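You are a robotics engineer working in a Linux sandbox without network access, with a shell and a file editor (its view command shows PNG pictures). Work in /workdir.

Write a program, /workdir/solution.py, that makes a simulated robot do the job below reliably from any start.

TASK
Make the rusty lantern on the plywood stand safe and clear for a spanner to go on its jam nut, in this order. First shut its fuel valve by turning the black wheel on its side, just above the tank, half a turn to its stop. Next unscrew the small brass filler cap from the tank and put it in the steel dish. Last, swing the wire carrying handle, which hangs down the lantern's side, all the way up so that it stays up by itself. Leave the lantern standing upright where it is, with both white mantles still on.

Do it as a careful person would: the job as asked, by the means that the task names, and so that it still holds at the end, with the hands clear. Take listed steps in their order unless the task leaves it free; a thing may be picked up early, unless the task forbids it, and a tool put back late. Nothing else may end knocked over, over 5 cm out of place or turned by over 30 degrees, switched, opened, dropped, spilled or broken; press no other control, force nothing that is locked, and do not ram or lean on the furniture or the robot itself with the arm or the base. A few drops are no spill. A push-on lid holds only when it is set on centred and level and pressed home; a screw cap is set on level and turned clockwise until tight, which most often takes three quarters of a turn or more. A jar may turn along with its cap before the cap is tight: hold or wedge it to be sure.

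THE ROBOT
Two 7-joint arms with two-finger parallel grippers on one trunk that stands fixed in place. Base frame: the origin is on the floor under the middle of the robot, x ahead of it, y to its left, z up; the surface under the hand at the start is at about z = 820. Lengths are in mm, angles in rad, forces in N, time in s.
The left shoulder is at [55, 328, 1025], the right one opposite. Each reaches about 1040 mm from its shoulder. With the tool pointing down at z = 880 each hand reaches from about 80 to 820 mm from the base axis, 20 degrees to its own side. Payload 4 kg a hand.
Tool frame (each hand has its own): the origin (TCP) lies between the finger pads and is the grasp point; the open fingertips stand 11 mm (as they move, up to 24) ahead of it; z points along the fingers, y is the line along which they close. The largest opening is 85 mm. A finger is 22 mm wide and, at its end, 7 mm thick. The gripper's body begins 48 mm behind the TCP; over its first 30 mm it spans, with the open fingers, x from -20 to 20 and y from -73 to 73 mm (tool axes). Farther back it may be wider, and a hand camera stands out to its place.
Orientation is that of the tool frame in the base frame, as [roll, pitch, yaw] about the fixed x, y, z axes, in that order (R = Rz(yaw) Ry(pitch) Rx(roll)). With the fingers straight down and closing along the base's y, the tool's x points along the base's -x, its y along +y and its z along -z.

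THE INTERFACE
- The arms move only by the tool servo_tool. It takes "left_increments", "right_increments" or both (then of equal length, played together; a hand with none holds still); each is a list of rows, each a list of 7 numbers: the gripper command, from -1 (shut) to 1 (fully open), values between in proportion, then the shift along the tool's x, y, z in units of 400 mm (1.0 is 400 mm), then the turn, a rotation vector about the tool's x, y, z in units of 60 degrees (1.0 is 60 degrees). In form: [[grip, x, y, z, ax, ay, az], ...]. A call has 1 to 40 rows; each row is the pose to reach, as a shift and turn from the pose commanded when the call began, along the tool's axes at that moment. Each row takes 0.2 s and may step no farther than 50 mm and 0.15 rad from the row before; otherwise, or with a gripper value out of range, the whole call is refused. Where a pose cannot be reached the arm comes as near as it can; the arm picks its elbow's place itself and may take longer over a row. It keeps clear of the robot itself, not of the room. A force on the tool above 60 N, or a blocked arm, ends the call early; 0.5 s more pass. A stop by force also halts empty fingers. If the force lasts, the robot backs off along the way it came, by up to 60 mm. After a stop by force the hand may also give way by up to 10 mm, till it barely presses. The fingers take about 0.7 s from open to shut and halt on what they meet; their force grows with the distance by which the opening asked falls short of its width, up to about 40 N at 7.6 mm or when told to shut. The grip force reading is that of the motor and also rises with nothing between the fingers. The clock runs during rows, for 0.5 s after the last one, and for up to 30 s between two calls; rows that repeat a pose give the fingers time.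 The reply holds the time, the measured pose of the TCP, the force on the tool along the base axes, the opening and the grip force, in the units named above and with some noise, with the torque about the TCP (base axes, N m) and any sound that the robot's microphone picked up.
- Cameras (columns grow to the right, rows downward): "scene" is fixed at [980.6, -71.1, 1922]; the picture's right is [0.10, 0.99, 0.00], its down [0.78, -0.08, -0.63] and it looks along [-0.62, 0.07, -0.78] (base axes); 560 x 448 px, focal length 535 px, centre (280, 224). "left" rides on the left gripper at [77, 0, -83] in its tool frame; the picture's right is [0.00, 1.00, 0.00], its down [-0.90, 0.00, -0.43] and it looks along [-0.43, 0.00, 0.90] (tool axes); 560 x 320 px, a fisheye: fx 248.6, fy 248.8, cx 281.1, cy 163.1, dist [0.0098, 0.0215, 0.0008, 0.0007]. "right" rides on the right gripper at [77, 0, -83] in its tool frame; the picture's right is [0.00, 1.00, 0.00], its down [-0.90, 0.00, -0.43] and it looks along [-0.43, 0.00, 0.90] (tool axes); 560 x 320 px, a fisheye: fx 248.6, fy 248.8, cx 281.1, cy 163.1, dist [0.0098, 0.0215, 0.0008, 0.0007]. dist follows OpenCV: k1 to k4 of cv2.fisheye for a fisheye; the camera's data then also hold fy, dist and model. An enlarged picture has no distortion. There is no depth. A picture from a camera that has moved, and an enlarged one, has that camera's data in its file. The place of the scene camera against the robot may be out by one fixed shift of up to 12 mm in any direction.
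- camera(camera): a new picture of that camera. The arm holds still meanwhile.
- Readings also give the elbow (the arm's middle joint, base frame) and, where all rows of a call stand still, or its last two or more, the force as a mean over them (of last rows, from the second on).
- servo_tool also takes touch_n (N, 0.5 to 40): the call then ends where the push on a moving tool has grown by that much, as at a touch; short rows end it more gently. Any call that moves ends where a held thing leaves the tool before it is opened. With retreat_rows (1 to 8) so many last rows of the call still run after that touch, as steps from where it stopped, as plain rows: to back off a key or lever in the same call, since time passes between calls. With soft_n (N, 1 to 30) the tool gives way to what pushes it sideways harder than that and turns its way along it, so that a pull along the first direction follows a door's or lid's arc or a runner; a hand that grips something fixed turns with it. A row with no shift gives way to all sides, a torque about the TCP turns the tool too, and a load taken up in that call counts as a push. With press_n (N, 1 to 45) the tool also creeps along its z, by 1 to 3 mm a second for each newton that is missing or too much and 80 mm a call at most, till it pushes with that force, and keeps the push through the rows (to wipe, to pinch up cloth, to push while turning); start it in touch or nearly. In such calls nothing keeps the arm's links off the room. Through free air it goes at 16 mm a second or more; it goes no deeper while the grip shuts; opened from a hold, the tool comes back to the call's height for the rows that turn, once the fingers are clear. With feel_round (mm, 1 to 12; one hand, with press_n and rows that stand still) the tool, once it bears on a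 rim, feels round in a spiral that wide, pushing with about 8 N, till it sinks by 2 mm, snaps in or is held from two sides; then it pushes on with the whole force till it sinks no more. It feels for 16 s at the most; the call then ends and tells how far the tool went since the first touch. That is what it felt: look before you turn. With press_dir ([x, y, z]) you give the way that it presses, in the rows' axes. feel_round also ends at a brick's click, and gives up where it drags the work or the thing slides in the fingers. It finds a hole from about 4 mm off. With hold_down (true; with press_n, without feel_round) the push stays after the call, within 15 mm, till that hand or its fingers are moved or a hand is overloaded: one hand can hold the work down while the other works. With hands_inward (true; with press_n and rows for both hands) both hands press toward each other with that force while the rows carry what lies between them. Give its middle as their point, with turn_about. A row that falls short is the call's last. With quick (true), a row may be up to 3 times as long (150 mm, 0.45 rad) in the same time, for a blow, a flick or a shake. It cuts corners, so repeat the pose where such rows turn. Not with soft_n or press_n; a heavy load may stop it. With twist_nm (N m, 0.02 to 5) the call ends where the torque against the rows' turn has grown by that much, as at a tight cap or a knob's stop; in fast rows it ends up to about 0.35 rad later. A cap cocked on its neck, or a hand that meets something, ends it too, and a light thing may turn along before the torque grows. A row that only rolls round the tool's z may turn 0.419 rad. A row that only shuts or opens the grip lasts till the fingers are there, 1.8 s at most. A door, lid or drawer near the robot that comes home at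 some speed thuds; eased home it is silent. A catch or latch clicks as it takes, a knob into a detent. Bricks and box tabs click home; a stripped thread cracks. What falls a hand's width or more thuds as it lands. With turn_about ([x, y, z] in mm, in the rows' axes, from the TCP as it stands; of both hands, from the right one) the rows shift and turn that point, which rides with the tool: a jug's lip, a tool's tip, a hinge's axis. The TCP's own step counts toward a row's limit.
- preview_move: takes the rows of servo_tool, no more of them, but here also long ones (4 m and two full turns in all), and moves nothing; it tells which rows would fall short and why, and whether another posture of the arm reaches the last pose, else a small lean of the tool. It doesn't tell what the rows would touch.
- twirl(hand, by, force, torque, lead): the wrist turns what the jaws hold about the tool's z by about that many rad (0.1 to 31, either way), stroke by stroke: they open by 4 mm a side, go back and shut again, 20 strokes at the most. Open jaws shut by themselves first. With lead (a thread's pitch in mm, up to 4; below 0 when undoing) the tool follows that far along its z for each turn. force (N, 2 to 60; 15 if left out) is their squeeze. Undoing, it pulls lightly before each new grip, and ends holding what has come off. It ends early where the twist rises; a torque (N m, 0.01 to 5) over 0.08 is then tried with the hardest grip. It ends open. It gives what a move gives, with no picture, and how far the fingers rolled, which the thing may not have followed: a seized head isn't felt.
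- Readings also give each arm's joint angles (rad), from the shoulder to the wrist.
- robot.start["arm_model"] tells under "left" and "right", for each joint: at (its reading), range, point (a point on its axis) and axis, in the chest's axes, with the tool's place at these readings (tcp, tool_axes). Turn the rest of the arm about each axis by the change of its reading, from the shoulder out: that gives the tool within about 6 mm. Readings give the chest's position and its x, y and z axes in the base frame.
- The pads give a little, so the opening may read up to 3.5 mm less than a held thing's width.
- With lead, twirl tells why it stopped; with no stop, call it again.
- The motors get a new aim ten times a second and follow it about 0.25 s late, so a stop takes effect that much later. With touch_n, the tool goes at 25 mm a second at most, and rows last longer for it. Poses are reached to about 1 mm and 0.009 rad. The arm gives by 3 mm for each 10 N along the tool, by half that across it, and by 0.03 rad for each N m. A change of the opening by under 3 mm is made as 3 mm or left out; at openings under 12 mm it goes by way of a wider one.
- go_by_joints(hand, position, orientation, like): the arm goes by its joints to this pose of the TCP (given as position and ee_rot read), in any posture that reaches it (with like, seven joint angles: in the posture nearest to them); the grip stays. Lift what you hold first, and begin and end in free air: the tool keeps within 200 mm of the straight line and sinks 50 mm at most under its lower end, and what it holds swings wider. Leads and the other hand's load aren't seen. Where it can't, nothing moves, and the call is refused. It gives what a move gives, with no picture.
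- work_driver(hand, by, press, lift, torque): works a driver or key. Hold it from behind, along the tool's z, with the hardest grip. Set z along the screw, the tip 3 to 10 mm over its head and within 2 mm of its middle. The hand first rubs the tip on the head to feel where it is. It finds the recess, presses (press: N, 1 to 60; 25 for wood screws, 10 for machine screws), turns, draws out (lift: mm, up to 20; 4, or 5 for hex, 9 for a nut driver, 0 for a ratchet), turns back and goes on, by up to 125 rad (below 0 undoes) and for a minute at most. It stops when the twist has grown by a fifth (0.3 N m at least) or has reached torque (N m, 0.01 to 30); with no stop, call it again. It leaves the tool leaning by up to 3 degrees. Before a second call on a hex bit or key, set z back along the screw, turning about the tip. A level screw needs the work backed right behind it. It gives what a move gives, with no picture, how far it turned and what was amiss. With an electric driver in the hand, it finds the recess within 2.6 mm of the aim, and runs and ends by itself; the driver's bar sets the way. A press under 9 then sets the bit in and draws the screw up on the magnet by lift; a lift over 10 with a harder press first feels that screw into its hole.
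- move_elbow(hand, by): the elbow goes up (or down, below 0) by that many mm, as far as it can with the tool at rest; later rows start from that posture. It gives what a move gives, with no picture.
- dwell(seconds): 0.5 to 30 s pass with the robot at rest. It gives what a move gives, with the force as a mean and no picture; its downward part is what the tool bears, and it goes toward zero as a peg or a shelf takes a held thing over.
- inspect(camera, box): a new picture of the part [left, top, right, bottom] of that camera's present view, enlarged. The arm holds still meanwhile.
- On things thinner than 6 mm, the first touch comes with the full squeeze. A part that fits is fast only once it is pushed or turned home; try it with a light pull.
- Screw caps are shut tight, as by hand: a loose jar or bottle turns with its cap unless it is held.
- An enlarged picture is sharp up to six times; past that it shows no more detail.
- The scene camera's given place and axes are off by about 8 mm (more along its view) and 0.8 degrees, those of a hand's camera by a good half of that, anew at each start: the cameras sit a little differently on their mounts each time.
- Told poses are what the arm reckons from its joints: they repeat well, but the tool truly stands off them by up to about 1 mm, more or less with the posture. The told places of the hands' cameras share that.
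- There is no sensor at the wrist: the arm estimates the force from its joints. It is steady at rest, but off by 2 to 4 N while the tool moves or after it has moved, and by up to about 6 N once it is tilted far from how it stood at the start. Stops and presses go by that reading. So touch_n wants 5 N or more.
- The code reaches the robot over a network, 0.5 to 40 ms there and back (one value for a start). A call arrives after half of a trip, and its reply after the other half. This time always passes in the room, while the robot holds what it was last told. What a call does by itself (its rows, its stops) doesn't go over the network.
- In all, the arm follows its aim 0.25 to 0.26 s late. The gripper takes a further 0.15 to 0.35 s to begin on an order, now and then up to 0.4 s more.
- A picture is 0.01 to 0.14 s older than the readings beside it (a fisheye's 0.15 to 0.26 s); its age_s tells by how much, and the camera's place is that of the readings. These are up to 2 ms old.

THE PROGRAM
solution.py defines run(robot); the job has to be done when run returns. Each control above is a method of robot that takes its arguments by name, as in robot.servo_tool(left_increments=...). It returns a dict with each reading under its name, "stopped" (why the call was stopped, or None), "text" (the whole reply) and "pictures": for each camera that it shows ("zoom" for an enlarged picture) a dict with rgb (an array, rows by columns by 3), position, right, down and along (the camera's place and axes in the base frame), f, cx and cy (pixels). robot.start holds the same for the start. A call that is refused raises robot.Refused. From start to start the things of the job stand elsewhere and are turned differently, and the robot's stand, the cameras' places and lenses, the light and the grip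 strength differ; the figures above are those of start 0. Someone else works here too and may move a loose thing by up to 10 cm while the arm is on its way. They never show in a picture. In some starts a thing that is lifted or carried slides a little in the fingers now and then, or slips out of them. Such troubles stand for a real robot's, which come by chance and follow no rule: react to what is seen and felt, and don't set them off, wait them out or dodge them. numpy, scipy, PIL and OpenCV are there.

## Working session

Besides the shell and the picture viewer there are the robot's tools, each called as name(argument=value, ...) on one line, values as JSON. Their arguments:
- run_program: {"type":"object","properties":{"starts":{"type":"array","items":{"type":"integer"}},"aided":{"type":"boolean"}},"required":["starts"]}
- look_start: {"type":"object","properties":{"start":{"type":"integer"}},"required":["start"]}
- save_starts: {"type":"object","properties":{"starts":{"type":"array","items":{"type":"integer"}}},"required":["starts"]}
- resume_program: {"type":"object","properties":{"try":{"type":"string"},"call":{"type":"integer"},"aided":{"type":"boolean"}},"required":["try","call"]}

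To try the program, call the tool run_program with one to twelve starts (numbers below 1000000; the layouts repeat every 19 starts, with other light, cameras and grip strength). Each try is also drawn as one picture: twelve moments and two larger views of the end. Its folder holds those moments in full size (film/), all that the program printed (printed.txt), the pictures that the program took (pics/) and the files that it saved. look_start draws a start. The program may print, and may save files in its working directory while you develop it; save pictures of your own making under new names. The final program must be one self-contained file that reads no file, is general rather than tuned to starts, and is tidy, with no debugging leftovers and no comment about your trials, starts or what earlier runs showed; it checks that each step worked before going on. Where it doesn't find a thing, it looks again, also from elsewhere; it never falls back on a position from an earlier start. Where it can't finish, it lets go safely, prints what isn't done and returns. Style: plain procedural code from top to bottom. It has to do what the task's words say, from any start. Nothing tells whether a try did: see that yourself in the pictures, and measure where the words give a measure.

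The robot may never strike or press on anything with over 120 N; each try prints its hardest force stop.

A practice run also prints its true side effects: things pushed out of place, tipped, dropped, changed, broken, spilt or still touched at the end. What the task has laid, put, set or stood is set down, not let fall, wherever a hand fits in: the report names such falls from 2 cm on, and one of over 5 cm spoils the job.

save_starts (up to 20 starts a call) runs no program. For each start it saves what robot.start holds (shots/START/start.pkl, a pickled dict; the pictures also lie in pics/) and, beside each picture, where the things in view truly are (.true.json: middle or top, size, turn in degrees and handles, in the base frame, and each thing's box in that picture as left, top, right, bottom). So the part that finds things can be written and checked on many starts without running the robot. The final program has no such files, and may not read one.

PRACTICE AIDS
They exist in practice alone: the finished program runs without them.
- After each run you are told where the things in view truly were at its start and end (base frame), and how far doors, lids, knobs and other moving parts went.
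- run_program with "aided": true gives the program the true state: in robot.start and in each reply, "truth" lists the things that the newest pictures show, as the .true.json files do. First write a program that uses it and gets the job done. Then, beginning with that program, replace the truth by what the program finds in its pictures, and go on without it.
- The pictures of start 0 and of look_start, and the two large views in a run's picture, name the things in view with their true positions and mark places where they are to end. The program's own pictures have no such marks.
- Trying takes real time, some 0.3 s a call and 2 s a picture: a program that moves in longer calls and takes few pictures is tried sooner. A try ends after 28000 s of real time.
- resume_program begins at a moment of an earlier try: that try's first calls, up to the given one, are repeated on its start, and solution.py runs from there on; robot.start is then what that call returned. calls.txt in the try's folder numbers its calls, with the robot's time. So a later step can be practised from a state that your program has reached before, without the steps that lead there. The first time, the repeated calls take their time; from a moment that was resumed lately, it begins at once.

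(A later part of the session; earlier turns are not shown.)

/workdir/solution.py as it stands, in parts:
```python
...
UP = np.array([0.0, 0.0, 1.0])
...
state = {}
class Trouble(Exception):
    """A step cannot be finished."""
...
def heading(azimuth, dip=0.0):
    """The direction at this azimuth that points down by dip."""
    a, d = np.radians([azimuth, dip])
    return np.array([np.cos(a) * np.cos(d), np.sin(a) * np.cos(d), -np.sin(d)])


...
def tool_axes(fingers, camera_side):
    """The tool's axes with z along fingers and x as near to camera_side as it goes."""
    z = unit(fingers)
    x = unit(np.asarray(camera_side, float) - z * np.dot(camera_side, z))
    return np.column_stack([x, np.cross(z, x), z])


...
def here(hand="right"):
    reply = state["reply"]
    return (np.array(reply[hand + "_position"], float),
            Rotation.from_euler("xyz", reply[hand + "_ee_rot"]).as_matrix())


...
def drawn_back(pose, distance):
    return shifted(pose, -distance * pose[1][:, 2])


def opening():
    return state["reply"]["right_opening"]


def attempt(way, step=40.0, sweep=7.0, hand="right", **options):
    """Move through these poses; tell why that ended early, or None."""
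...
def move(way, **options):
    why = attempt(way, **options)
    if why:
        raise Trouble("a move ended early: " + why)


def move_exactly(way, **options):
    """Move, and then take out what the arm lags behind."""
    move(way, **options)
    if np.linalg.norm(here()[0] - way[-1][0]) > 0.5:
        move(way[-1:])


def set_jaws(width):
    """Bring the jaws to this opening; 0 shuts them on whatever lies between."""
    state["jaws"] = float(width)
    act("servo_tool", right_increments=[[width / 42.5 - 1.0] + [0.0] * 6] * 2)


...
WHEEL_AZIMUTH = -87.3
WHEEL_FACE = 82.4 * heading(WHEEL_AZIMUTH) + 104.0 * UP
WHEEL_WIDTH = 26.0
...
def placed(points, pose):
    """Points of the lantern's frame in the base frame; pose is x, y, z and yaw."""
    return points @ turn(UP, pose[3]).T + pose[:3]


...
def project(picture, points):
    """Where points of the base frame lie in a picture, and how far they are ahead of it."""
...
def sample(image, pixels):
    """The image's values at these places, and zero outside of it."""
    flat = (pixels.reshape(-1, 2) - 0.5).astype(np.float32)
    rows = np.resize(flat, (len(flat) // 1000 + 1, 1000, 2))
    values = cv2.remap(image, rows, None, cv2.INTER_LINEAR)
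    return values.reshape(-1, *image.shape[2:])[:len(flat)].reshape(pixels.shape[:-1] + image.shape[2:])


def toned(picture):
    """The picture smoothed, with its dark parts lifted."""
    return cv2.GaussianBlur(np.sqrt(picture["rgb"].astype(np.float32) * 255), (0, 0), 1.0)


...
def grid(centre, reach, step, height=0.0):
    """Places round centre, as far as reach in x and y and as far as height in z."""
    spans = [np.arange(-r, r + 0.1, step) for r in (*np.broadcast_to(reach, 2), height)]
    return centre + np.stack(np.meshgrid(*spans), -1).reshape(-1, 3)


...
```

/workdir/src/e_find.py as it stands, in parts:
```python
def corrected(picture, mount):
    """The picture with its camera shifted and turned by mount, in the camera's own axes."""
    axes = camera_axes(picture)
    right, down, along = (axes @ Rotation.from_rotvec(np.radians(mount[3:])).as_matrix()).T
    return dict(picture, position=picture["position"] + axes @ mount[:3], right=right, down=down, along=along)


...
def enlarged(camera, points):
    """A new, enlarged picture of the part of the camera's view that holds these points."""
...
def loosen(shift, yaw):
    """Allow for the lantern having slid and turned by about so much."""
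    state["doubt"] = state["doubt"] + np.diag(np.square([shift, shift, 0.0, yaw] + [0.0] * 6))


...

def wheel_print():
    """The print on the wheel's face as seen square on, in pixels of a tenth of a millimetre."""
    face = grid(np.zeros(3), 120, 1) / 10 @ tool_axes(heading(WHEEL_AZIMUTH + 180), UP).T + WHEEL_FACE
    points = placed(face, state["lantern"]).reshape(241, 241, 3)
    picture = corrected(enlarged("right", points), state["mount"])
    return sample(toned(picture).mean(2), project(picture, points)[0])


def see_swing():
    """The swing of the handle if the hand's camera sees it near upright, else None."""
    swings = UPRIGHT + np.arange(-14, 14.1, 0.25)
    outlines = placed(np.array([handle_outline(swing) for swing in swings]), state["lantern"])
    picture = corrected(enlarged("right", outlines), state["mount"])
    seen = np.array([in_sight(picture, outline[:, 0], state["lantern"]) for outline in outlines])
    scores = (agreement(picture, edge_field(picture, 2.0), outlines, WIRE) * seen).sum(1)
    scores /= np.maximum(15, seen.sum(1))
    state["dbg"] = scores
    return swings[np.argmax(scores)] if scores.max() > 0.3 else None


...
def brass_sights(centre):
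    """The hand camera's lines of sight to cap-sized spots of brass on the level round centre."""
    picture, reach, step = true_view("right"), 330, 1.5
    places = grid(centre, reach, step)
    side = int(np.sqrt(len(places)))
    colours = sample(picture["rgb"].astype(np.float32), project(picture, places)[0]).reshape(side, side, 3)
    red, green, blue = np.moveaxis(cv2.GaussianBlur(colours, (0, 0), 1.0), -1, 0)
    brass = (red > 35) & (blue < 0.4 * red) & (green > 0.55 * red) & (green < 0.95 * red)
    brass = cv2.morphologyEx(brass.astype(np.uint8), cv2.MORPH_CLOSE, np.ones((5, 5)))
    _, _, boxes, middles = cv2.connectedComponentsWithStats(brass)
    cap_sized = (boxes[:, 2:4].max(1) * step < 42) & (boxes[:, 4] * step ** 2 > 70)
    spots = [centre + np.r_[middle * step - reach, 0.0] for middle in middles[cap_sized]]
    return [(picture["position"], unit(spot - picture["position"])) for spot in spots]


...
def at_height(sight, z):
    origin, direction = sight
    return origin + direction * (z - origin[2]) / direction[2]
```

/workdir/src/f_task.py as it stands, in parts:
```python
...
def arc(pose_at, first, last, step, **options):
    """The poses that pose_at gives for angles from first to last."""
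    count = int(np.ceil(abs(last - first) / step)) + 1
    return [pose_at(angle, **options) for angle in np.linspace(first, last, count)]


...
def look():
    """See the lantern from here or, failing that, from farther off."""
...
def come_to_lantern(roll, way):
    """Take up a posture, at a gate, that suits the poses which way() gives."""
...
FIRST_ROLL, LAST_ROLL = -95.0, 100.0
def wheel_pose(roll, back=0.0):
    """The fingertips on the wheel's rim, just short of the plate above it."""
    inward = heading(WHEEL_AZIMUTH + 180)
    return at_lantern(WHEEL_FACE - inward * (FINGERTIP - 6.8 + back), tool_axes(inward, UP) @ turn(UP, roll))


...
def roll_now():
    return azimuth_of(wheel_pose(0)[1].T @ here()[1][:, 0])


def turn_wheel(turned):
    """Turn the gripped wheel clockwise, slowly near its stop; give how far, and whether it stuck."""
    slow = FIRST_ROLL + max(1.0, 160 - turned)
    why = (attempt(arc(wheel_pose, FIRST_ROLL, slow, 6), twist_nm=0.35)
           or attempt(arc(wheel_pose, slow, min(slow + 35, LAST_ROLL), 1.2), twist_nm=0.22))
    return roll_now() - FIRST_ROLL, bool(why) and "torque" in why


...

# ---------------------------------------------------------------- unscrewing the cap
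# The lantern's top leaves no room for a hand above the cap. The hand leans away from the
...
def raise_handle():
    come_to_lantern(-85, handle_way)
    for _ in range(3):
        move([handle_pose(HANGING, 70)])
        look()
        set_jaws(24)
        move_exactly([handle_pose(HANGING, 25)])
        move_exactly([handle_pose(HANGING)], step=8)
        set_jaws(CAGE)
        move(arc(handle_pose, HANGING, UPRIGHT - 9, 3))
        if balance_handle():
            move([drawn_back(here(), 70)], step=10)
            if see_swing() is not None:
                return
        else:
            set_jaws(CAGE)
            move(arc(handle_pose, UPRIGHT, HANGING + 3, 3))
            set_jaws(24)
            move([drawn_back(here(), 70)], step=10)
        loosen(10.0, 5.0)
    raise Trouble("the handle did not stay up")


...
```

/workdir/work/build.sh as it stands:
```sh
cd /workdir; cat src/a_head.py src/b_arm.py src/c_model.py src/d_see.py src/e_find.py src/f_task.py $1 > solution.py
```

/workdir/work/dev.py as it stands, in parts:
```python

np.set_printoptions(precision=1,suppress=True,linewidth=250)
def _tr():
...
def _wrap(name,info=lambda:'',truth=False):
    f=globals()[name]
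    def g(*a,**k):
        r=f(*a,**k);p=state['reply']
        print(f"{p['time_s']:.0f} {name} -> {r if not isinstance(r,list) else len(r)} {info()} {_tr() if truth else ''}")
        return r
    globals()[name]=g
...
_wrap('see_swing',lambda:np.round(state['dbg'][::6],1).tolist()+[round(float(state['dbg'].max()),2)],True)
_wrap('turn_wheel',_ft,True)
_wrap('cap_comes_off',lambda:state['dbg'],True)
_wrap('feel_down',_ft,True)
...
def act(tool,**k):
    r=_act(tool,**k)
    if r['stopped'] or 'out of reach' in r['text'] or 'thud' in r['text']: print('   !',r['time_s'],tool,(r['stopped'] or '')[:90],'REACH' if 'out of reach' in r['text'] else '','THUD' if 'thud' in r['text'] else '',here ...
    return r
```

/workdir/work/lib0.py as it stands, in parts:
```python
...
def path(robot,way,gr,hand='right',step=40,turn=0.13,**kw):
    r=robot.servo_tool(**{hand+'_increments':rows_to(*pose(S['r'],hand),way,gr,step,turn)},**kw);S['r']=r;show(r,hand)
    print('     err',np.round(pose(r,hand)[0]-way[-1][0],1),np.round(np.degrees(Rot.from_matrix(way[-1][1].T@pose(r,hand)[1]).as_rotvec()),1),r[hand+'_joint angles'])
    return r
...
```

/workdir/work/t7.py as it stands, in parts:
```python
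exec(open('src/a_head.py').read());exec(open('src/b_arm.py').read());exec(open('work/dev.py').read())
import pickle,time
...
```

```bash
cd /workdir && python3 - <<'E'
p='src/e_find.py'; s=open(p).read()
a=s.index('def wheel_print'); b=s.index('def see_swing')
s=s[:a]+'''def wheel_face():
    """The lettering on the wheel's face as seen square on, in pixels of a tenth of a millimetre."""
    face = grid(np.zeros(3), 90, 1) / 10 @ tool_axes(heading(WHEEL_AZIMUTH + 180), UP).T + WHEEL_FACE
    points = placed(face, state["lantern"]).reshape(181, 181, 3)
    picture = corrected(enlarged("right", points), state["mount"])
    patch = sample(toned(picture).mean(2), project(picture, points)[0])
    return patch - cv2.GaussianBlur(patch, (0, 0), 8)


def turn_between(before, after):
    """How far the wheel's lettering has turned clockwise, or None if it can't be read."""
    angles, scores = np.arange(-90.0, 270.0), []
    for angle in angles:
        turned = cv2.warpAffine(before, cv2.getRotationMatrix2D((90, 90), -angle, 1.0), before.shape)
        scores.append(cv2.matchTemplate(after, turned[38:-38, 38:-38], cv2.TM_CCOEFF_NORMED).max())
    return angles[np.argmax(scores)] if max(scores) > 0.5 else None


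'''+s[b:]
s=s.replace('''    brass = (red > 35) & (blue < 0.4 * red) & (green > 0.55 * red) & (green < 0.95 * red)
''','''    depth, yellowness = 1 - blue / (red + 1), (green - blue) / np.maximum(red - blue, 1)
    brass = (red > 35) & (depth > 0.27) & (yellowness > 0.66 - 0.3 * np.maximum(0, depth - 0.55)) & (yellowness < 1)
''')
open(p,'w').write(s)

p='src/f_task.py'; s=open(p).read()
a=s.index('def turn_wheel'); b=s.index('# ---------------------------------------------------------------- unscrewing')
s=s[:a]+'''def turn_wheel(by):
    """Grip the wheel and turn it clockwise, slowly at the end; a firm stop ends that early."""
    move_exactly([wheel_pose(FIRST_ROLL, 15)])
    move_exactly([wheel_pose(FIRST_ROLL)], step=5)
    set_jaws(0)
    last = min(FIRST_ROLL + by, LAST_ROLL)
    slow = max(FIRST_ROLL, last - 16)
    if abs(opening() - WHEEL_WIDTH) < 3.5 and not attempt(arc(wheel_pose, FIRST_ROLL, slow, 6), twist_nm=0.6):
        attempt(arc(wheel_pose, slow, last, 1.5), twist_nm=0.5)
    set_jaws(WHEEL_WIDTH + 12)
    move([drawn_back(here(), 70)], step=15)
    loosen(10.0, 5.0)


def shut_valve():
    """Turn the wheel until its lettering has gone half a turn, or goes no farther just short of that."""
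    come_to_lantern(-85, wheel_way)
    set_jaws(WHEEL_WIDTH + 12)
    for roll, back in ((0, 110), (85, 70)):
        move([wheel_pose(roll, back)])
        look()
    faces, turned = [], 0.0
    for _ in range(7):
        move(arc(wheel_pose, roll_now(), FIRST_ROLL, 45, back=70))
        look()
        faces.append(wheel_face())
        before, turned = turned, turn_between(faces[0], faces[-1])
        if turned is None:
            move([wheel_pose(0, 70)])
            turned = before
        elif turned >= 179 or 170 < turned <= before:
            move([wheel_pose(0, 200)])
            return
        else:
            turn_wheel(184 - turned)
    raise Trouble("the wheel did not come to its stop")


'''+s[b:]
open(p,'w').write(s)

p='work/dev.py'; s=open(p).read()
s=s.replace("np.set_printoptions","""_log=[]
def _p(*a):
    with open('log.txt','a') as f: print(*a,file=f)
np.set_printoptions""",1)
s=s.replace('        print(f"{p[','        _p(f"{p[').replace(": print('   !'",": _p('   !'")
s=s.replace("_wrap('turn_wheel',_ft,True)","_wrap('turn_wheel',_ft,True)\n_wrap('turn_between')")
open(p,'w').write(s)
E
sh work/build.sh work/dev.py; cat > work/t11.py <<'E'
import sys,glob,json,cv2,numpy as np
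sys.path.insert(0,'/workdir')
import solution as S
S._p=lambda *a:None
def load(p):
    d=json.load(open(p[:-4]+'.json')); d['rgb']=cv2.imread(p)[...,::-1].copy()
    for k in('position','right','down','along'): d[k]=np.array(d[k],float)
    return d
caps={6:([238,-92,848],[1.9,-2.4,-4.6]),7:([316,-56,848],[.2,.7,-2.7]),8:([346,-270,848],[-2.9,-2.9,-10.7])}
S.state['reply']={'time_s':0,'right_opening':85}
for s,(c,m) in caps.items():
    n=10 if s!=7 else 7
    for f in sorted(glob.glob(f'/workdir/runs/020_start{s}/pics/*right.png'))[-n:]:
        p=S.corrected(load(f),np.r_[m,0,0,0]); S.true_view=lambda c:p
        print(s,f[-13:-10],[ (S.at_height(x,848)-c)[:2].round().tolist() for x in S.brass_sights(np.array(c,float))])
E
python3 work/t11.py
```

```text
6 214 [[1.0, -4.0]]
6 216 [[1.0, -4.0]]
6 217 [[1.0, -4.0]]
6 221 [[3.0, -4.0]]
6 225 [[3.0, -8.0]]
6 228 [[3.0, -4.0]]
6 231 [[3.0, -1.0]]
6 234 [[6.0, -11.0]]
6 237 [[2.0, -16.0]]
6 240 [[3.0, -12.0]]
7 215 [[-1.0, -3.0]]
7 218 [[-1.0, -3.0]]
7 219 [[-1.0, -3.0]]
7 223 [[-1.0, -2.0]]
7 226 [[-1.0, -6.0]]
7 229 [[-2.0, -2.0]]
7 230 [[-2.0, -2.0]]
8 253 [[0.0, -2.0]]
8 255 [[1.0, -2.0]]
8 256 [[1.0, -2.0]]
8 261 [[1.0, -4.0]]
8 264 []
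8 267 [[2.0, -3.0]]
8 270 [[1.0, 3.0]]
8 273 [[10.0, -10.0], [184.0, 90.0]]
8 277 [[5.0, -13.0]]
8 280 [[2.0, -7.0]]
```

run_program(starts=[9,10,11,12,13,14], aided=true)

```text
start 9: the program ran to its end; ended at 310 s after 174 calls; force stops 0; side effects: none; picture: runs/021_start9/film.png
truly, at the start (base frame, mm): fuel valve wheel middle [654.0, 124.0, 989.0], turned to 180.0 degrees (shut 0.0, open 180.0); pressure lantern middle [640.0, 200.0, 1052.0], turned -90.0 degrees; parts dish top [323.0, -84.0, 834.0], turned -144.0 degrees; lantern bail middle [670.0, 158.0, 1003.0], turned to -0.0 degrees (shut 0.0, open 160.0); filler cap middle [563.0, 197.0, 968.0], turned -90.0 degrees; lantern mantle middle [651.0, 224.0, 1089.0], turned -90.0 degrees; looped generator tube middle [630.0, 196.0, 1069.0], turned -90.0 degrees; right mantle holder middle [651.0, 179.0, 1112.0], turned to -0.0 degrees (shut 0.0, open 8.0); lantern mantle middle [651.0, 181.0, 1088.0], turned -90.0 degrees; generator jam nut middle [642.0, 194.0, 1023.0], turned to 0.0 degrees (shut 0.0, open 1440.0); pump plunger middle [530.0, -200.0, 830.0], slid to 0.0 (shut 0.0, open 90.0); wire brush middle [450.0, -520.0, 840.0], turned -82.0 degrees; lighter trigger middle [574.0, -209.0, 829.0], slid to -0.0 (shut 0.0, open 9.0); steel parts dish middle [323.0, -84.0, 841.0], turned -144.0 degrees; brass hand pump middle [530.0, -130.0, 830.0], turned 90.0 degrees; long gas lighter middle [586.0, -233.0, 829.0], turned -90.0 degrees
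truly, at the end (base frame, mm): fuel valve wheel middle [655.0, 123.0, 989.0], turned to 0.0 degrees (shut 0.0, open 180.0); pressure lantern middle [640.0, 199.0, 1052.0], turned -89.0 degrees; parts dish top [323.0, -84.0, 834.0], turned -144.0 degrees; lantern bail middle [648.0, 199.0, 1251.0], turned to 158.9 degrees (shut 0.0, open 160.0); right mantle holder middle [651.0, 179.0, 1112.0], turned to 0.0 degrees (shut 0.0, open 8.0); left mantle holder middle [650.0, 222.0, 1112.0], turned to 0.0 degrees (shut 0.0, open 8.0); lantern mantle middle [651.0, 180.0, 1088.0], turned -89.0 degrees; looped generator tube middle [630.0, 195.0, 1069.0], turned -89.0 degrees; lantern mantle middle [650.0, 223.0, 1089.0], turned -89.0 degrees; generator jam nut middle [642.0, 193.0, 1023.0], turned to 0.0 degrees (shut 0.0, open 1440.0)
truly, parts that move: fuel valve wheel turns from 0 (shut) to 180 (open) degrees: 180 at the start, -0 to 180 on the way, 0 at the end; lantern bail turns from 0 (shut) to 160 (open) degrees: -0 at the start, -0 to 158.9 on the way, 158.9 at the end; right mantle holder turns from 0 (shut) to 8 (open) degrees: -0 at the start, -0 to -0 on the way, 0 at the end; generator jam nut turns from 0 (shut) to 1440 (open) degrees: 0 at the start, 0 to 0 on the way, 0 at the end; pump plunger slides from 0 (shut) to 90 (open) mm: 0 at the start, 0 to 0 on the way, 0 at the end; lighter trigger slides from 0 (shut) to 9 (open) mm: -0 at the start, -0 to -0 on the way, -0 at the end; left mantle holder turns from 0 (shut) to 8 (open) degrees: 0 at the start, 0 to 0 on the way, 0 at the end; cable tie tail turns from 0 (shut) to -80 (open) degrees: -0 at the start, -0 to -0 on the way, -0 at the end
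The valve is shut, the cap lies in the dish and the handle stands up.

start 10: the program ran to its end; ended at 314 s after 176 calls; force stops 0; side effects: none; picture: runs/021_start10/film.png
truly, at the start (base frame, mm): fuel valve wheel middle [654.0, 74.0, 989.0], turned to 180.0 degrees (shut 0.0, open 180.0); pressure lantern middle [640.0, 150.0, 1052.0], turned -90.0 degrees; parts dish top [329.0, -245.0, 834.0], turned 68.0 degrees; lantern bail middle [670.0, 108.0, 1003.0], turned to -0.0 degrees (shut 0.0, open 160.0); filler cap middle [563.0, 147.0, 968.0], turned -90.0 degrees; steel parts dish middle [329.0, -245.0, 841.0], turned 68.0 degrees; left mantle holder middle [651.0, 172.0, 1112.0], turned to 0.0 degrees (shut 0.0, open 8.0); lantern mantle middle [651.0, 174.0, 1089.0], turned -90.0 degrees; looped generator tube middle [630.0, 146.0, 1069.0], turned -90.0 degrees; right mantle holder middle [651.0, 129.0, 1112.0], turned to -0.0 degrees (shut 0.0, open 8.0); generator jam nut middle [642.0, 144.0, 1023.0], turned to 0.0 degrees (shut 0.0, open 1440.0); lantern mantle middle [651.0, 131.0, 1088.0], turned -90.0 degrees; pump plunger middle [530.0, -250.0, 830.0], slid to 0.0 (shut 0.0, open 90.0); lighter trigger middle [574.0, -259.0, 829.0], slid to -0.0 (shut 0.0, open 9.0); brass hand pump middle [530.0, -180.0, 830.0], turned 90.0 degrees; long gas lighter middle [586.0, -283.0, 829.0], turned -90.0 degrees
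truly, at the end (base frame, mm): fuel valve wheel middle [654.0, 74.0, 989.0], turned to 0.0 degrees (shut 0.0, open 180.0); pressure lantern middle [639.0, 150.0, 1052.0], turned -89.0 degrees; parts dish top [329.0, -245.0, 834.0], turned 68.0 degrees; lantern bail middle [647.0, 152.0, 1251.0], turned to 159.8 degrees (shut 0.0, open 160.0); right mantle holder middle [651.0, 130.0, 1112.0], turned to 0.0 degrees (shut 0.0, open 8.0); left mantle holder middle [650.0, 173.0, 1112.0], turned to 0.0 degrees (shut 0.0, open 8.0); lantern mantle middle [650.0, 131.0, 1088.0], turned -89.0 degrees; looped generator tube middle [629.0, 146.0, 1069.0], turned -89.0 degrees; lantern mantle middle [650.0, 175.0, 1089.0], turned -89.0 degrees; generator jam nut middle [641.0, 144.0, 1023.0], turned to 0.0 degrees (shut 0.0, open 1440.0)
truly, parts that move: fuel valve wheel turns from 0 (shut) to 180 (open) degrees: 180 at the start, -0 to 180 on the way, 0 at the end; lantern bail turns from 0 (shut) to 160 (open) degrees: -0 at the start, -0 to 159.8 on the way, 159.8 at the end; left mantle holder turns from 0 (shut) to 8 (open) degrees: 0 at the start, 0 to 0 on the way, 0 at the end; right mantle holder turns from 0 (shut) to 8 (open) degrees: -0 at the start, -0 to -0 on the way, 0 at the end; generator jam nut turns from 0 (shut) to 1440 (open) degrees: 0 at the start, 0 to 0 on the way, 0 at the end; pump plunger slides from 0 (shut) to 90 (open) mm: 0 at the start, 0 to 0 on the way, 0 at the end; lighter trigger slides from 0 (shut) to 9 (open) mm: -0 at the start, -0 to -0 on the way, -0 at the end; cable tie tail turns from 0 (shut) to -80 (open) degrees: -0 at the start, -0 to -0 on the way, -0 at the end
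The valve is shut, the cap lies in the dish and the handle stands up.

start 11: the program ran to its end; ended at 314 s after 175 calls; force stops 0; side effects: none; picture: runs/021_start11/film.png
truly, at the start (base frame, mm): fuel valve wheel middle [704.0, 124.0, 989.0], turned to 180.0 degrees (shut 0.0, open 180.0); pressure lantern middle [690.0, 200.0, 1052.0], turned -90.0 degrees; parts dish top [424.0, -256.0, 834.0], turned -177.0 degrees; lantern bail middle [720.0, 158.0, 1003.0], turned to -0.0 degrees (shut 0.0, open 160.0); steel parts dish middle [424.0, -256.0, 841.0], turned -177.0 degrees; filler cap middle [613.0, 197.0, 968.0], turned -90.0 degrees; left mantle holder middle [701.0, 222.0, 1112.0], turned to 0.0 degrees (shut 0.0, open 8.0); looped generator tube middle [680.0, 196.0, 1069.0], turned -90.0 degrees; lantern mantle middle [701.0, 224.0, 1089.0], turned -90.0 degrees; right mantle holder middle [701.0, 179.0, 1112.0], turned to -0.0 degrees (shut 0.0, open 8.0); lantern mantle middle [701.0, 181.0, 1088.0], turned -90.0 degrees; generator jam nut middle [692.0, 194.0, 1023.0], turned to 0.0 degrees (shut 0.0, open 1440.0); wire brush middle [500.0, -520.0, 840.0], turned -82.0 degrees; pump plunger middle [580.0, -200.0, 830.0], slid to 0.0 (shut 0.0, open 90.0); lighter trigger middle [624.0, -209.0, 829.0], slid to -0.0 (shut 0.0, open 9.0); brass hand pump middle [580.0, -130.0, 830.0], turned 90.0 degrees
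truly, at the end (base frame, mm): fuel valve wheel middle [711.0, 127.0, 989.0], turned to 0.0 degrees (shut 0.0, open 180.0); pressure lantern middle [695.0, 203.0, 1052.0], turned -88.0 degrees; parts dish top [424.0, -256.0, 834.0], turned -177.0 degrees; lantern bail middle [702.0, 204.0, 1251.0], turned to 159.4 degrees (shut 0.0, open 160.0); right mantle holder middle [706.0, 183.0, 1112.0], turned to 0.0 degrees (shut 0.0, open 8.0); left mantle holder middle [705.0, 226.0, 1112.0], turned to 0.0 degrees (shut 0.0, open 8.0); lantern mantle middle [706.0, 184.0, 1088.0], turned -88.0 degrees; looped generator tube middle [685.0, 199.0, 1069.0], turned -88.0 degrees; lantern mantle middle [705.0, 228.0, 1089.0], turned -88.0 degrees; generator jam nut middle [697.0, 197.0, 1023.0], turned to 0.0 degrees (shut 0.0, open 1440.0)
truly, parts that move: fuel valve wheel turns from 0 (shut) to 180 (open) degrees: 180 at the start, -0 to 180 on the way, 0 at the end; lantern bail turns from 0 (shut) to 160 (open) degrees: -0 at the start, -0 to 159.4 on the way, 159.4 at the end; left mantle holder turns from 0 (shut) to 8 (open) degrees: 0 at the start, 0 to 0 on the way, 0 at the end; right mantle holder turns from 0 (shut) to 8 (open) degrees: -0 at the start, -0 to -0 on the way, 0 at the end; generator jam nut turns from 0 (shut) to 1440 (open) degrees: 0 at the start, 0 to 0 on the way, 0 at the end; pump plunger slides from 0 (shut) to 90 (open) mm: 0 at the start, 0 to 0 on the way, 0 at the end; lighter trigger slides from 0 (shut) to 9 (open) mm: -0 at the start, -0 to -0 on the way, -0 at the end; cable tie tail turns from 0 (shut) to -80 (open) degrees: -0 at the start, -0 to -0 on the way, -0 at the end
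The valve is shut, the cap lies in the dish and the handle stands up.

start 12: the program ran to its end; ended at 313 s after 177 calls; force stops 0; side effects: none; picture: runs/021_start12/film.png
truly, at the start (base frame, mm): fuel valve wheel middle [654.0, 74.0, 989.0], turned to 180.0 degrees (shut 0.0, open 180.0); pressure lantern middle [640.0, 150.0, 1052.0], turned -90.0 degrees; parts dish top [374.0, -196.0, 834.0], turned 120.0 degrees; lantern bail middle [670.0, 108.0, 1003.0], turned to -0.0 degrees (shut 0.0, open 160.0); filler cap middle [563.0, 147.0, 968.0], turned -90.0 degrees; lantern mantle middle [651.0, 174.0, 1089.0], turned -90.0 degrees; steel parts dish middle [374.0, -196.0, 841.0], turned 120.0 degrees; looped generator tube middle [630.0, 146.0, 1069.0], turned -90.0 degrees; right mantle holder middle [651.0, 129.0, 1112.0], turned to -0.0 degrees (shut 0.0, open 8.0); generator jam nut middle [642.0, 144.0, 1023.0], turned to 0.0 degrees (shut 0.0, open 1440.0); lantern mantle middle [651.0, 131.0, 1088.0], turned -90.0 degrees; pump plunger middle [530.0, -250.0, 830.0], slid to 0.0 (shut 0.0, open 90.0); lighter trigger middle [574.0, -259.0, 829.0], slid to -0.0 (shut 0.0, open 9.0); brass hand pump middle [530.0, -180.0, 830.0], turned 90.0 degrees; long gas lighter middle [586.0, -283.0, 829.0], turned -90.0 degrees; wire brush middle [450.0, -570.0, 840.0], turned -82.0 degrees
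truly, at the end (base frame, mm): fuel valve wheel middle [647.0, 75.0, 989.0], turned to 0.0 degrees (shut 0.0, open 180.0); pressure lantern middle [636.0, 152.0, 1052.0], turned -92.0 degrees; parts dish top [374.0, -196.0, 834.0], turned 120.0 degrees; lantern bail middle [644.0, 151.0, 1251.0], turned to 159.1 degrees (shut 0.0, open 160.0); right mantle holder middle [646.0, 131.0, 1112.0], turned to 0.0 degrees (shut 0.0, open 8.0); left mantle holder middle [648.0, 174.0, 1112.0], turned to 0.0 degrees (shut 0.0, open 8.0); lantern mantle middle [646.0, 132.0, 1088.0], turned -92.0 degrees; looped generator tube middle [626.0, 148.0, 1069.0], turned -92.0 degrees; lantern mantle middle [648.0, 175.0, 1089.0], turned -92.0 degrees; generator jam nut middle [638.0, 145.0, 1023.0], turned to -0.0 degrees (shut 0.0, open 1440.0)
truly, parts that move: fuel valve wheel turns from 0 (shut) to 180 (open) degrees: 180 at the start, -0 to 180 on the way, 0 at the end; lantern bail turns from 0 (shut) to 160 (open) degrees: -0 at the start, -0 to 159.1 on the way, 159.1 at the end; right mantle holder turns from 0 (shut) to 8 (open) degrees: -0 at the start, -0 to -0 on the way, 0 at the end; generator jam nut turns from 0 (shut) to 1440 (open) degrees: 0 at the start, 0 to 0 on the way, -0 at the end; pump plunger slides from 0 (shut) to 90 (open) mm: 0 at the start, 0 to 0 on the way, 0 at the end; lighter trigger slides from 0 (shut) to 9 (open) mm: -0 at the start, -0 to -0 on the way, -0 at the end; left mantle holder turns from 0 (shut) to 8 (open) degrees: 0 at the start, 0 to 0 on the way, 0 at the end; cable tie tail turns from 0 (shut) to -80 (open) degrees: -0 at the start, -0 to -0 on the way, -0 at the end
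The valve is shut, the cap lies in the dish and the handle stands up.

start 13: the program ran to its end; ended at 313 s after 178 calls; force stops 0; side effects: none; picture: runs/021_start13/film.png
truly, at the start (base frame, mm): fuel valve wheel middle [704.0, 124.0, 989.0], turned to 180.0 degrees (shut 0.0, open 180.0); pressure lantern middle [690.0, 200.0, 1052.0], turned -90.0 degrees; parts dish top [376.0, -143.0, 834.0], turned 93.0 degrees; lantern bail middle [720.0, 158.0, 1003.0], turned to -0.0 degrees (shut 0.0, open 160.0); filler cap middle [613.0, 197.0, 968.0], turned -90.0 degrees; left mantle holder middle [701.0, 222.0, 1112.0], turned to 0.0 degrees (shut 0.0, open 8.0); looped generator tube middle [680.0, 196.0, 1069.0], turned -90.0 degrees; lantern mantle middle [701.0, 224.0, 1089.0], turned -90.0 degrees; steel parts dish middle [376.0, -143.0, 841.0], turned 93.0 degrees; right mantle holder middle [701.0, 179.0, 1112.0], turned to -0.0 degrees (shut 0.0, open 8.0); lantern mantle middle [701.0, 181.0, 1088.0], turned -90.0 degrees; generator jam nut middle [692.0, 194.0, 1023.0], turned to 0.0 degrees (shut 0.0, open 1440.0); wire brush middle [500.0, -520.0, 840.0], turned -82.0 degrees; pump plunger middle [580.0, -200.0, 830.0], slid to 0.0 (shut 0.0, open 90.0); lighter trigger middle [624.0, -209.0, 829.0], slid to -0.0 (shut 0.0, open 9.0); brass hand pump middle [580.0, -130.0, 830.0], turned 90.0 degrees
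truly, at the end (base frame, mm): fuel valve wheel middle [709.0, 125.0, 989.0], turned to 0.0 degrees (shut 0.0, open 180.0); pressure lantern middle [692.0, 200.0, 1052.0], turned -87.0 degrees; parts dish top [376.0, -143.0, 834.0], turned 93.0 degrees; lantern bail middle [700.0, 200.0, 1251.0], turned to 159.0 degrees (shut 0.0, open 160.0); right mantle holder middle [704.0, 181.0, 1112.0], turned to 0.0 degrees (shut 0.0, open 8.0); left mantle holder middle [702.0, 223.0, 1112.0], turned to 0.0 degrees (shut 0.0, open 8.0); lantern mantle middle [703.0, 182.0, 1088.0], turned -87.0 degrees; looped generator tube middle [682.0, 196.0, 1069.0], turned -87.0 degrees; lantern mantle middle [701.0, 225.0, 1089.0], turned -87.0 degrees; generator jam nut middle [694.0, 194.0, 1023.0], turned to 0.0 degrees (shut 0.0, open 1440.0)
truly, parts that move: fuel valve wheel turns from 0 (shut) to 180 (open) degrees: 180 at the start, -0 to 180 on the way, 0 at the end; lantern bail turns from 0 (shut) to 160 (open) degrees: -0 at the start, -0 to 159 on the way, 159 at the end; left mantle holder turns from 0 (shut) to 8 (open) degrees: 0 at the start, 0 to 0 on the way, 0 at the end; right mantle holder turns from 0 (shut) to 8 (open) degrees: -0 at the start, -0 to -0 on the way, 0 at the end; generator jam nut turns from 0 (shut) to 1440 (open) degrees: 0 at the start, 0 to 0 on the way, 0 at the end; pump plunger slides from 0 (shut) to 90 (open) mm: 0 at the start, 0 to 0 on the way, 0 at the end; lighter trigger slides from 0 (shut) to 9 (open) mm: -0 at the start, -0 to -0 on the way, -0 at the end; cable tie tail turns from 0 (shut) to -80 (open) degrees: -0 at the start, -0 to -0 on the way, -0 at the end
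The valve is shut, the cap lies in the dish and the handle stands up.

start 14: the program ran to its end; ended at 317 s after 175 calls; force stops 0; side effects: none; picture: runs/021_start14/film.png
truly, at the start (base frame, mm): fuel valve wheel middle [704.0, 74.0, 989.0], turned to 180.0 degrees (shut 0.0, open 180.0); pressure lantern middle [690.0, 150.0, 1052.0], turned -90.0 degrees; parts dish top [421.0, -86.0, 834.0], turned -116.0 degrees; lantern bail middle [720.0, 108.0, 1003.0], turned to -0.0 degrees (shut 0.0, open 160.0); filler cap middle [613.0, 147.0, 968.0], turned -90.0 degrees; left mantle holder middle [701.0, 172.0, 1112.0], turned to 0.0 degrees (shut 0.0, open 8.0); lantern mantle middle [701.0, 174.0, 1089.0], turned -90.0 degrees; looped generator tube middle [680.0, 146.0, 1069.0], turned -90.0 degrees; pump plunger middle [580.0, -250.0, 830.0], slid to 0.0 (shut 0.0, open 90.0); lantern mantle middle [701.0, 131.0, 1088.0], turned -90.0 degrees; steel parts dish middle [421.0, -86.0, 841.0], turned -116.0 degrees; brass hand pump middle [580.0, -180.0, 830.0], turned 90.0 degrees; lighter trigger middle [624.0, -259.0, 829.0], slid to -0.0 (shut 0.0, open 9.0); wire brush middle [500.0, -570.0, 840.0], turned -82.0 degrees; long gas lighter middle [636.0, -283.0, 829.0], turned -90.0 degrees; hard foam pad middle [730.0, 372.0, 840.0], turned -90.0 degrees
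truly, at the end (base frame, mm): fuel valve wheel middle [701.0, 76.0, 989.0], turned to 0.0 degrees (shut 0.0, open 180.0); pressure lantern middle [687.0, 152.0, 1052.0], turned -89.0 degrees; parts dish top [421.0, -86.0, 834.0], turned -116.0 degrees; lantern bail middle [693.0, 155.0, 1251.0], turned to 160.7 degrees (shut 0.0, open 160.0); right mantle holder middle [698.0, 132.0, 1112.0], turned to 0.0 degrees (shut 0.0, open 8.0); left mantle holder middle [697.0, 175.0, 1112.0], turned to 0.0 degrees (shut 0.0, open 8.0); lantern mantle middle [698.0, 133.0, 1088.0], turned -89.0 degrees; looped generator tube middle [676.0, 148.0, 1069.0], turned -89.0 degrees; lantern mantle middle [697.0, 176.0, 1089.0], turned -89.0 degrees; generator jam nut middle [689.0, 146.0, 1023.0], turned to 0.0 degrees (shut 0.0, open 1440.0)
truly, parts that move: fuel valve wheel turns from 0 (shut) to 180 (open) degrees: 180 at the start, -0 to 180 on the way, 0 at the end; lantern bail turns from 0 (shut) to 160 (open) degrees: -0 at the start, -0 to 160.7 on the way, 160.7 at the end; left mantle holder turns from 0 (shut) to 8 (open) degrees: 0 at the start, 0 to 0 on the way, 0 at the end; pump plunger slides from 0 (shut) to 90 (open) mm: 0 at the start, 0 to 0 on the way, 0 at the end; lighter trigger slides from 0 (shut) to 9 (open) mm: -0 at the start, -0 to -0 on the way, -0 at the end; generator jam nut turns from 0 (shut) to 1440 (open) degrees: 0 at the start, 0 to 0 on the way, 0 at the end; right mantle holder turns from 0 (shut) to 8 (open) degrees: -0 at the start, -0 to -0 on the way, 0 at the end; cable tie tail turns from 0 (shut) to -80 (open) degrees: -0 at the start, -0 to -0 on the way, -0 at the end
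The valve is shut, the cap lies in the dish and the handle stands up.
```

```bash
cd /workdir && for s in 9 10 11 12 13 14; do echo == $s; grep -E "turn_between|see_swing|lies_in|see_dish|!" runs/021_start$s/log.txt | cut -c1-130; done
```

```text
== 9
10 see_dish -> [ 346. -100.  820.] ([0.72, 0.31, 0.31], [0.93, 0.28, 0.76]) 
53 turn_between -> 0.0  
82 turn_between -> 180.0  
234 see_dish -> [322. -84. 820.] ([0.6, 0.19, 0.19], [1.0, 0.93, 0.89]) 
237 see_dish -> [322. -84. 820.] ([0.38, 0.09, 0.08], [0.7, 0.7, 0.62]) 
   ! 244.1 servo_tool stopped in row 31 (right hand): the force on the tool changed by as much as was asked; the   [320.8 -84.1 86
251 see_dish -> [322. -84. 820.] ([0.63, 0.19, 0.18], [0.96, 0.89, 0.85]) 
252 cap_lies_in -> True  cap [318.0, -91.0, 843.0] 149.0  | wheel [654.0, 123.0, 989.0] 0.0  | bail [669.0, 158.0, 1003.0] -0.0  |
306 see_swing -> 179.5 [-0.1, -0.0, 0.0, 0.1, 0.1, 0.1, 0.1, 0.1, 0.4, 0.5, 0.4, 0.3, 0.2, 0.1, 0.1, 0.1, 0.2, 0.1, 0.1, 0.52] whe
310 see_swing -> 179.25 [-0.1, -0.1, -0.0, -0.0, 0.0, 0.0, 0.0, 0.2, 0.4, 0.4, 0.4, 0.3, 0.1, 0.1, 0.1, 0.1, 0.1, 0.1, 0.1, 0.43] 
== 10
10 see_dish -> [ 334. -244.  820.] ([0.76, 0.42, 0.41], [0.71, 0.57, 0.2]) 
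54 turn_between -> 0.0  
84 turn_between -> 180.0  
238 see_dish -> [ 330. -244.  820.] ([0.61, 0.18, 0.16], [0.88, 0.24, 0.82]) 
242 see_dish -> [ 330. -244.  820.] ([0.34, 0.11, 0.08], [0.49, 0.55, 0.44]) 
   ! 248.1 servo_tool stopped in row 30 (right hand): the force on the tool changed by as much as was asked; the   [ 330.6 -244.  
255 see_dish -> [ 330. -244.  820.] ([0.61, 0.2, 0.17], [0.86, 0.24, 0.67]) 
256 cap_lies_in -> True  cap [325.0, -250.0, 843.0] 123.0  | wheel [654.0, 74.0, 989.0] 0.0  | bail [669.0, 109.0, 1003.0] -0.0  |
310 see_swing -> 180.0 [0.0, -0.0, -0.0, -0.0, 0.0, 0.0, 0.1, 0.2, 0.3, 0.5, 0.4, 0.4, 0.2, 0.2, 0.1, 0.1, 0.1, 0.2, 0.1, 0.5] whe
314 see_swing -> 180.0 [-0.0, -0.0, -0.0, -0.0, -0.0, 0.0, 0.0, 0.1, 0.3, 0.4, 0.4, 0.3, 0.3, 0.1, 0.1, 0.0, 0.0, 0.1, 0.1, 0.42] 
== 11
9 see_dish -> [ 406. -244.  820.] ([0.76, 0.46, 0.4], [0.91, 0.31, 0.66]) 
54 turn_between -> 0.0  
83 turn_between -> 180.0  
239 see_dish -> [ 422. -256.  820.] ([0.52, 0.17, 0.15], [0.71, 0.22, 0.59]) 
242 see_dish -> [ 422. -256.  820.] ([0.3, 0.09, 0.06], [0.58, 0.47, 0.6]) 
   ! 249.6 servo_tool stopped in row 32 (right hand): the force on the tool changed by as much as was asked; the   [ 422.1 -255.9 
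256 see_dish -> [ 422. -256.  820.] ([0.56, 0.2, 0.19], [0.83, 0.24, 0.3]) 
257 cap_lies_in -> True  cap [414.0, -263.0, 843.0] 125.0  | wheel [710.0, 127.0, 989.0] 0.0  | bail [725.0, 162.0, 1003.0] -0.0  
310 see_swing -> 180.0 [-0.1, -0.0, 0.1, 0.1, 0.1, 0.1, 0.1, 0.1, 0.3, 0.5, 0.5, 0.3, 0.2, 0.1, 0.1, 0.1, 0.2, 0.1, 0.1, 0.52] whe
314 see_swing -> 179.75 [-0.1, -0.1, -0.0, 0.0, 0.0, 0.1, 0.0, 0.1, 0.3, 0.5, 0.4, 0.3, 0.2, 0.1, 0.1, 0.1, 0.1, 0.1, 0.1, 0.46] w
== 12
9 see_dish -> [ 354. -172.  820.] ([0.75, 0.44, 0.41], [0.82, 0.66, 0.51]) 
53 turn_between -> 0.0  
82 turn_between -> 180.0  
236 see_dish -> [ 374. -196.  820.] ([0.59, 0.16, 0.15], [0.75, 0.18, 0.67]) 
239 see_dish -> [ 374. -196.  820.] ([0.32, 0.12, 0.1], [0.49, 0.42, 0.54]) 
   ! 246.1 servo_tool stopped in row 32 (right hand): the force on the tool changed by as much as was asked; the   [ 373.7 -195.5 
253 see_dish -> [ 374. -196.  820.] ([0.61, 0.17, 0.17], [0.8, 0.28, 0.19]) 
255 cap_lies_in -> True  cap [367.0, -201.0, 843.0] 121.0  | wheel [647.0, 75.0, 989.0] 0.0  | bail [664.0, 109.0, 1003.0] -0.0  |
309 see_swing -> 179.5 [0.1, 0.1, 0.1, 0.1, 0.0, 0.0, 0.1, 0.2, 0.4, 0.5, 0.5, 0.3, 0.2, 0.1, 0.1, 0.1, 0.1, 0.1, 0.1, 0.54] wheel
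312 see_swing -> 179.75 [0.1, 0.1, 0.1, 0.1, 0.1, 0.1, 0.2, 0.3, 0.4, 0.4, 0.4, 0.3, 0.2, 0.1, 0.0, 0.1, 0.1, 0.0, 0.0, 0.43] whee
== 13
9 see_dish -> [ 374. -140.  820.] ([0.76, 0.42, 0.38], [0.76, 0.4, 0.69]) 
53 turn_between -> 0.0  
81 turn_between -> 180.0  
239 see_dish -> [ 374. -144.  820.] ([0.6, 0.23, 0.19], [0.82, 0.21, 0.2]) 
242 see_dish -> [ 374. -144.  820.] ([0.35, 0.08, 0.08], [0.5, 0.54, 0.45]) 
   ! 249.1 servo_tool stopped in row 31 (right hand): the force on the tool changed by as much as was asked; the   [ 373.5 -144.5 
256 see_dish -> [ 374. -144.  820.] ([0.61, 0.22, 0.2], [0.81, 0.21, 0.22]) 
257 cap_lies_in -> True  cap [366.0, -152.0, 843.0] 122.0  | wheel [709.0, 125.0, 989.0] 0.0  | bail [723.0, 160.0, 1003.0] -0.0  
310 see_swing -> 179.5 [-0.0, -0.1, -0.0, 0.0, 0.1, 0.0, 0.1, 0.2, 0.4, 0.5, 0.4, 0.3, 0.2, 0.1, 0.1, 0.1, 0.1, 0.1, 0.1, 0.53] wh
313 see_swing -> 179.25 [-0.1, -0.0, -0.0, -0.0, 0.0, 0.0, 0.1, 0.2, 0.4, 0.4, 0.4, 0.3, 0.2, 0.1, 0.1, 0.1, 0.1, 0.1, 0.1, 0.44] 
== 14
10 see_dish -> [410. -96. 820.] ([0.78, 0.4, 0.32], [0.97, 0.83, 0.31]) 
52 turn_between -> 0.0  
82 turn_between -> 180.0  
236 see_dish -> [422. -88. 820.] ([0.51, 0.17, 0.15], [0.87, 0.26, 0.83]) 
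239 see_dish -> [422. -88. 820.] ([0.31, 0.1, 0.08], [0.56, 0.6, 0.47]) 
   ! 246.1 servo_tool stopped in row 33 (right hand): the force on the tool changed by as much as was asked; the   [421.5 -87.7 85
253 see_dish -> [422. -88. 820.] ([0.61, 0.23, 0.17], [0.88, 0.28, 0.84]) 
254 cap_lies_in -> True  cap [414.0, -95.0, 843.0] 123.0  | wheel [700.0, 76.0, 989.0] 0.0  | bail [716.0, 110.0, 1003.0] -0.0  | 
313 see_swing -> 181.25 [-0.0, -0.0, 0.0, 0.1, 0.1, 0.1, 0.1, 0.1, 0.1, 0.2, 0.4, 0.4, 0.3, 0.2, 0.2, 0.1, 0.2, 0.1, 0.1, 0.45] wh
317 see_swing -> 181.25 [-0.0, -0.0, -0.0, 0.0, 0.1, 0.0, 0.0, 0.0, 0.1, 0.3, 0.4, 0.4, 0.3, 0.2, 0.1, 0.1, 0.1, 0.1, 0.1, 0.45] w
```

View /workdir/runs/021_start11/film.png

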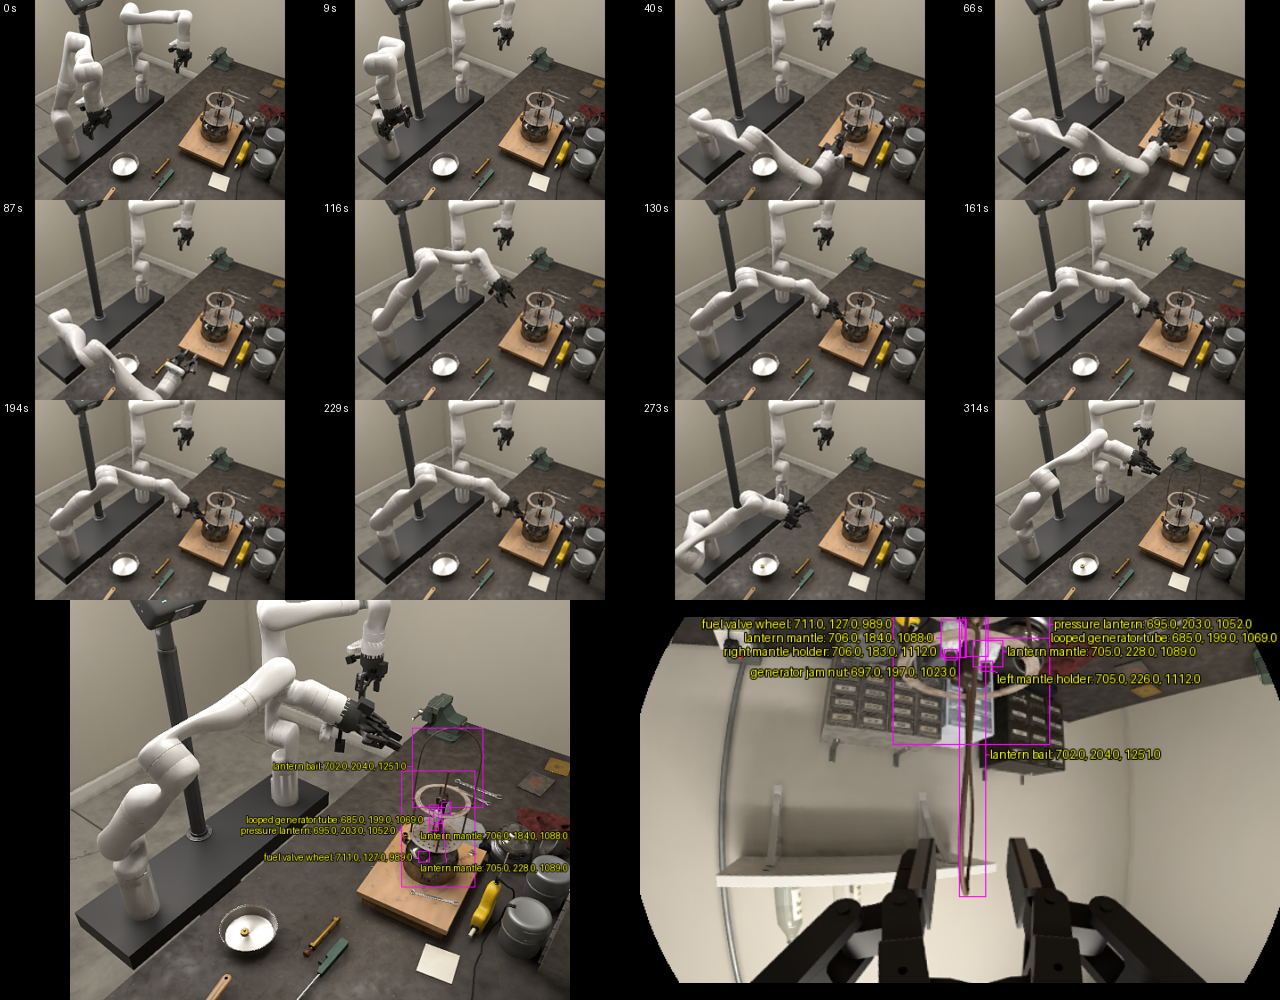

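```bash
cd /workdir && python3 - <<'E'
p='src/f_task.py'; s=open(p).read()
s=s.replace('''            if see_swing() is not None:
                return
''','''            if see_swing() is not None:
                attempt([drawn_back(here(), 90)], step=20)
                return
''')
open(p,'w').write(s)
E
sh work/build.sh work/dev.py; python3 -c "import solution"
```

```text
(no output)
```

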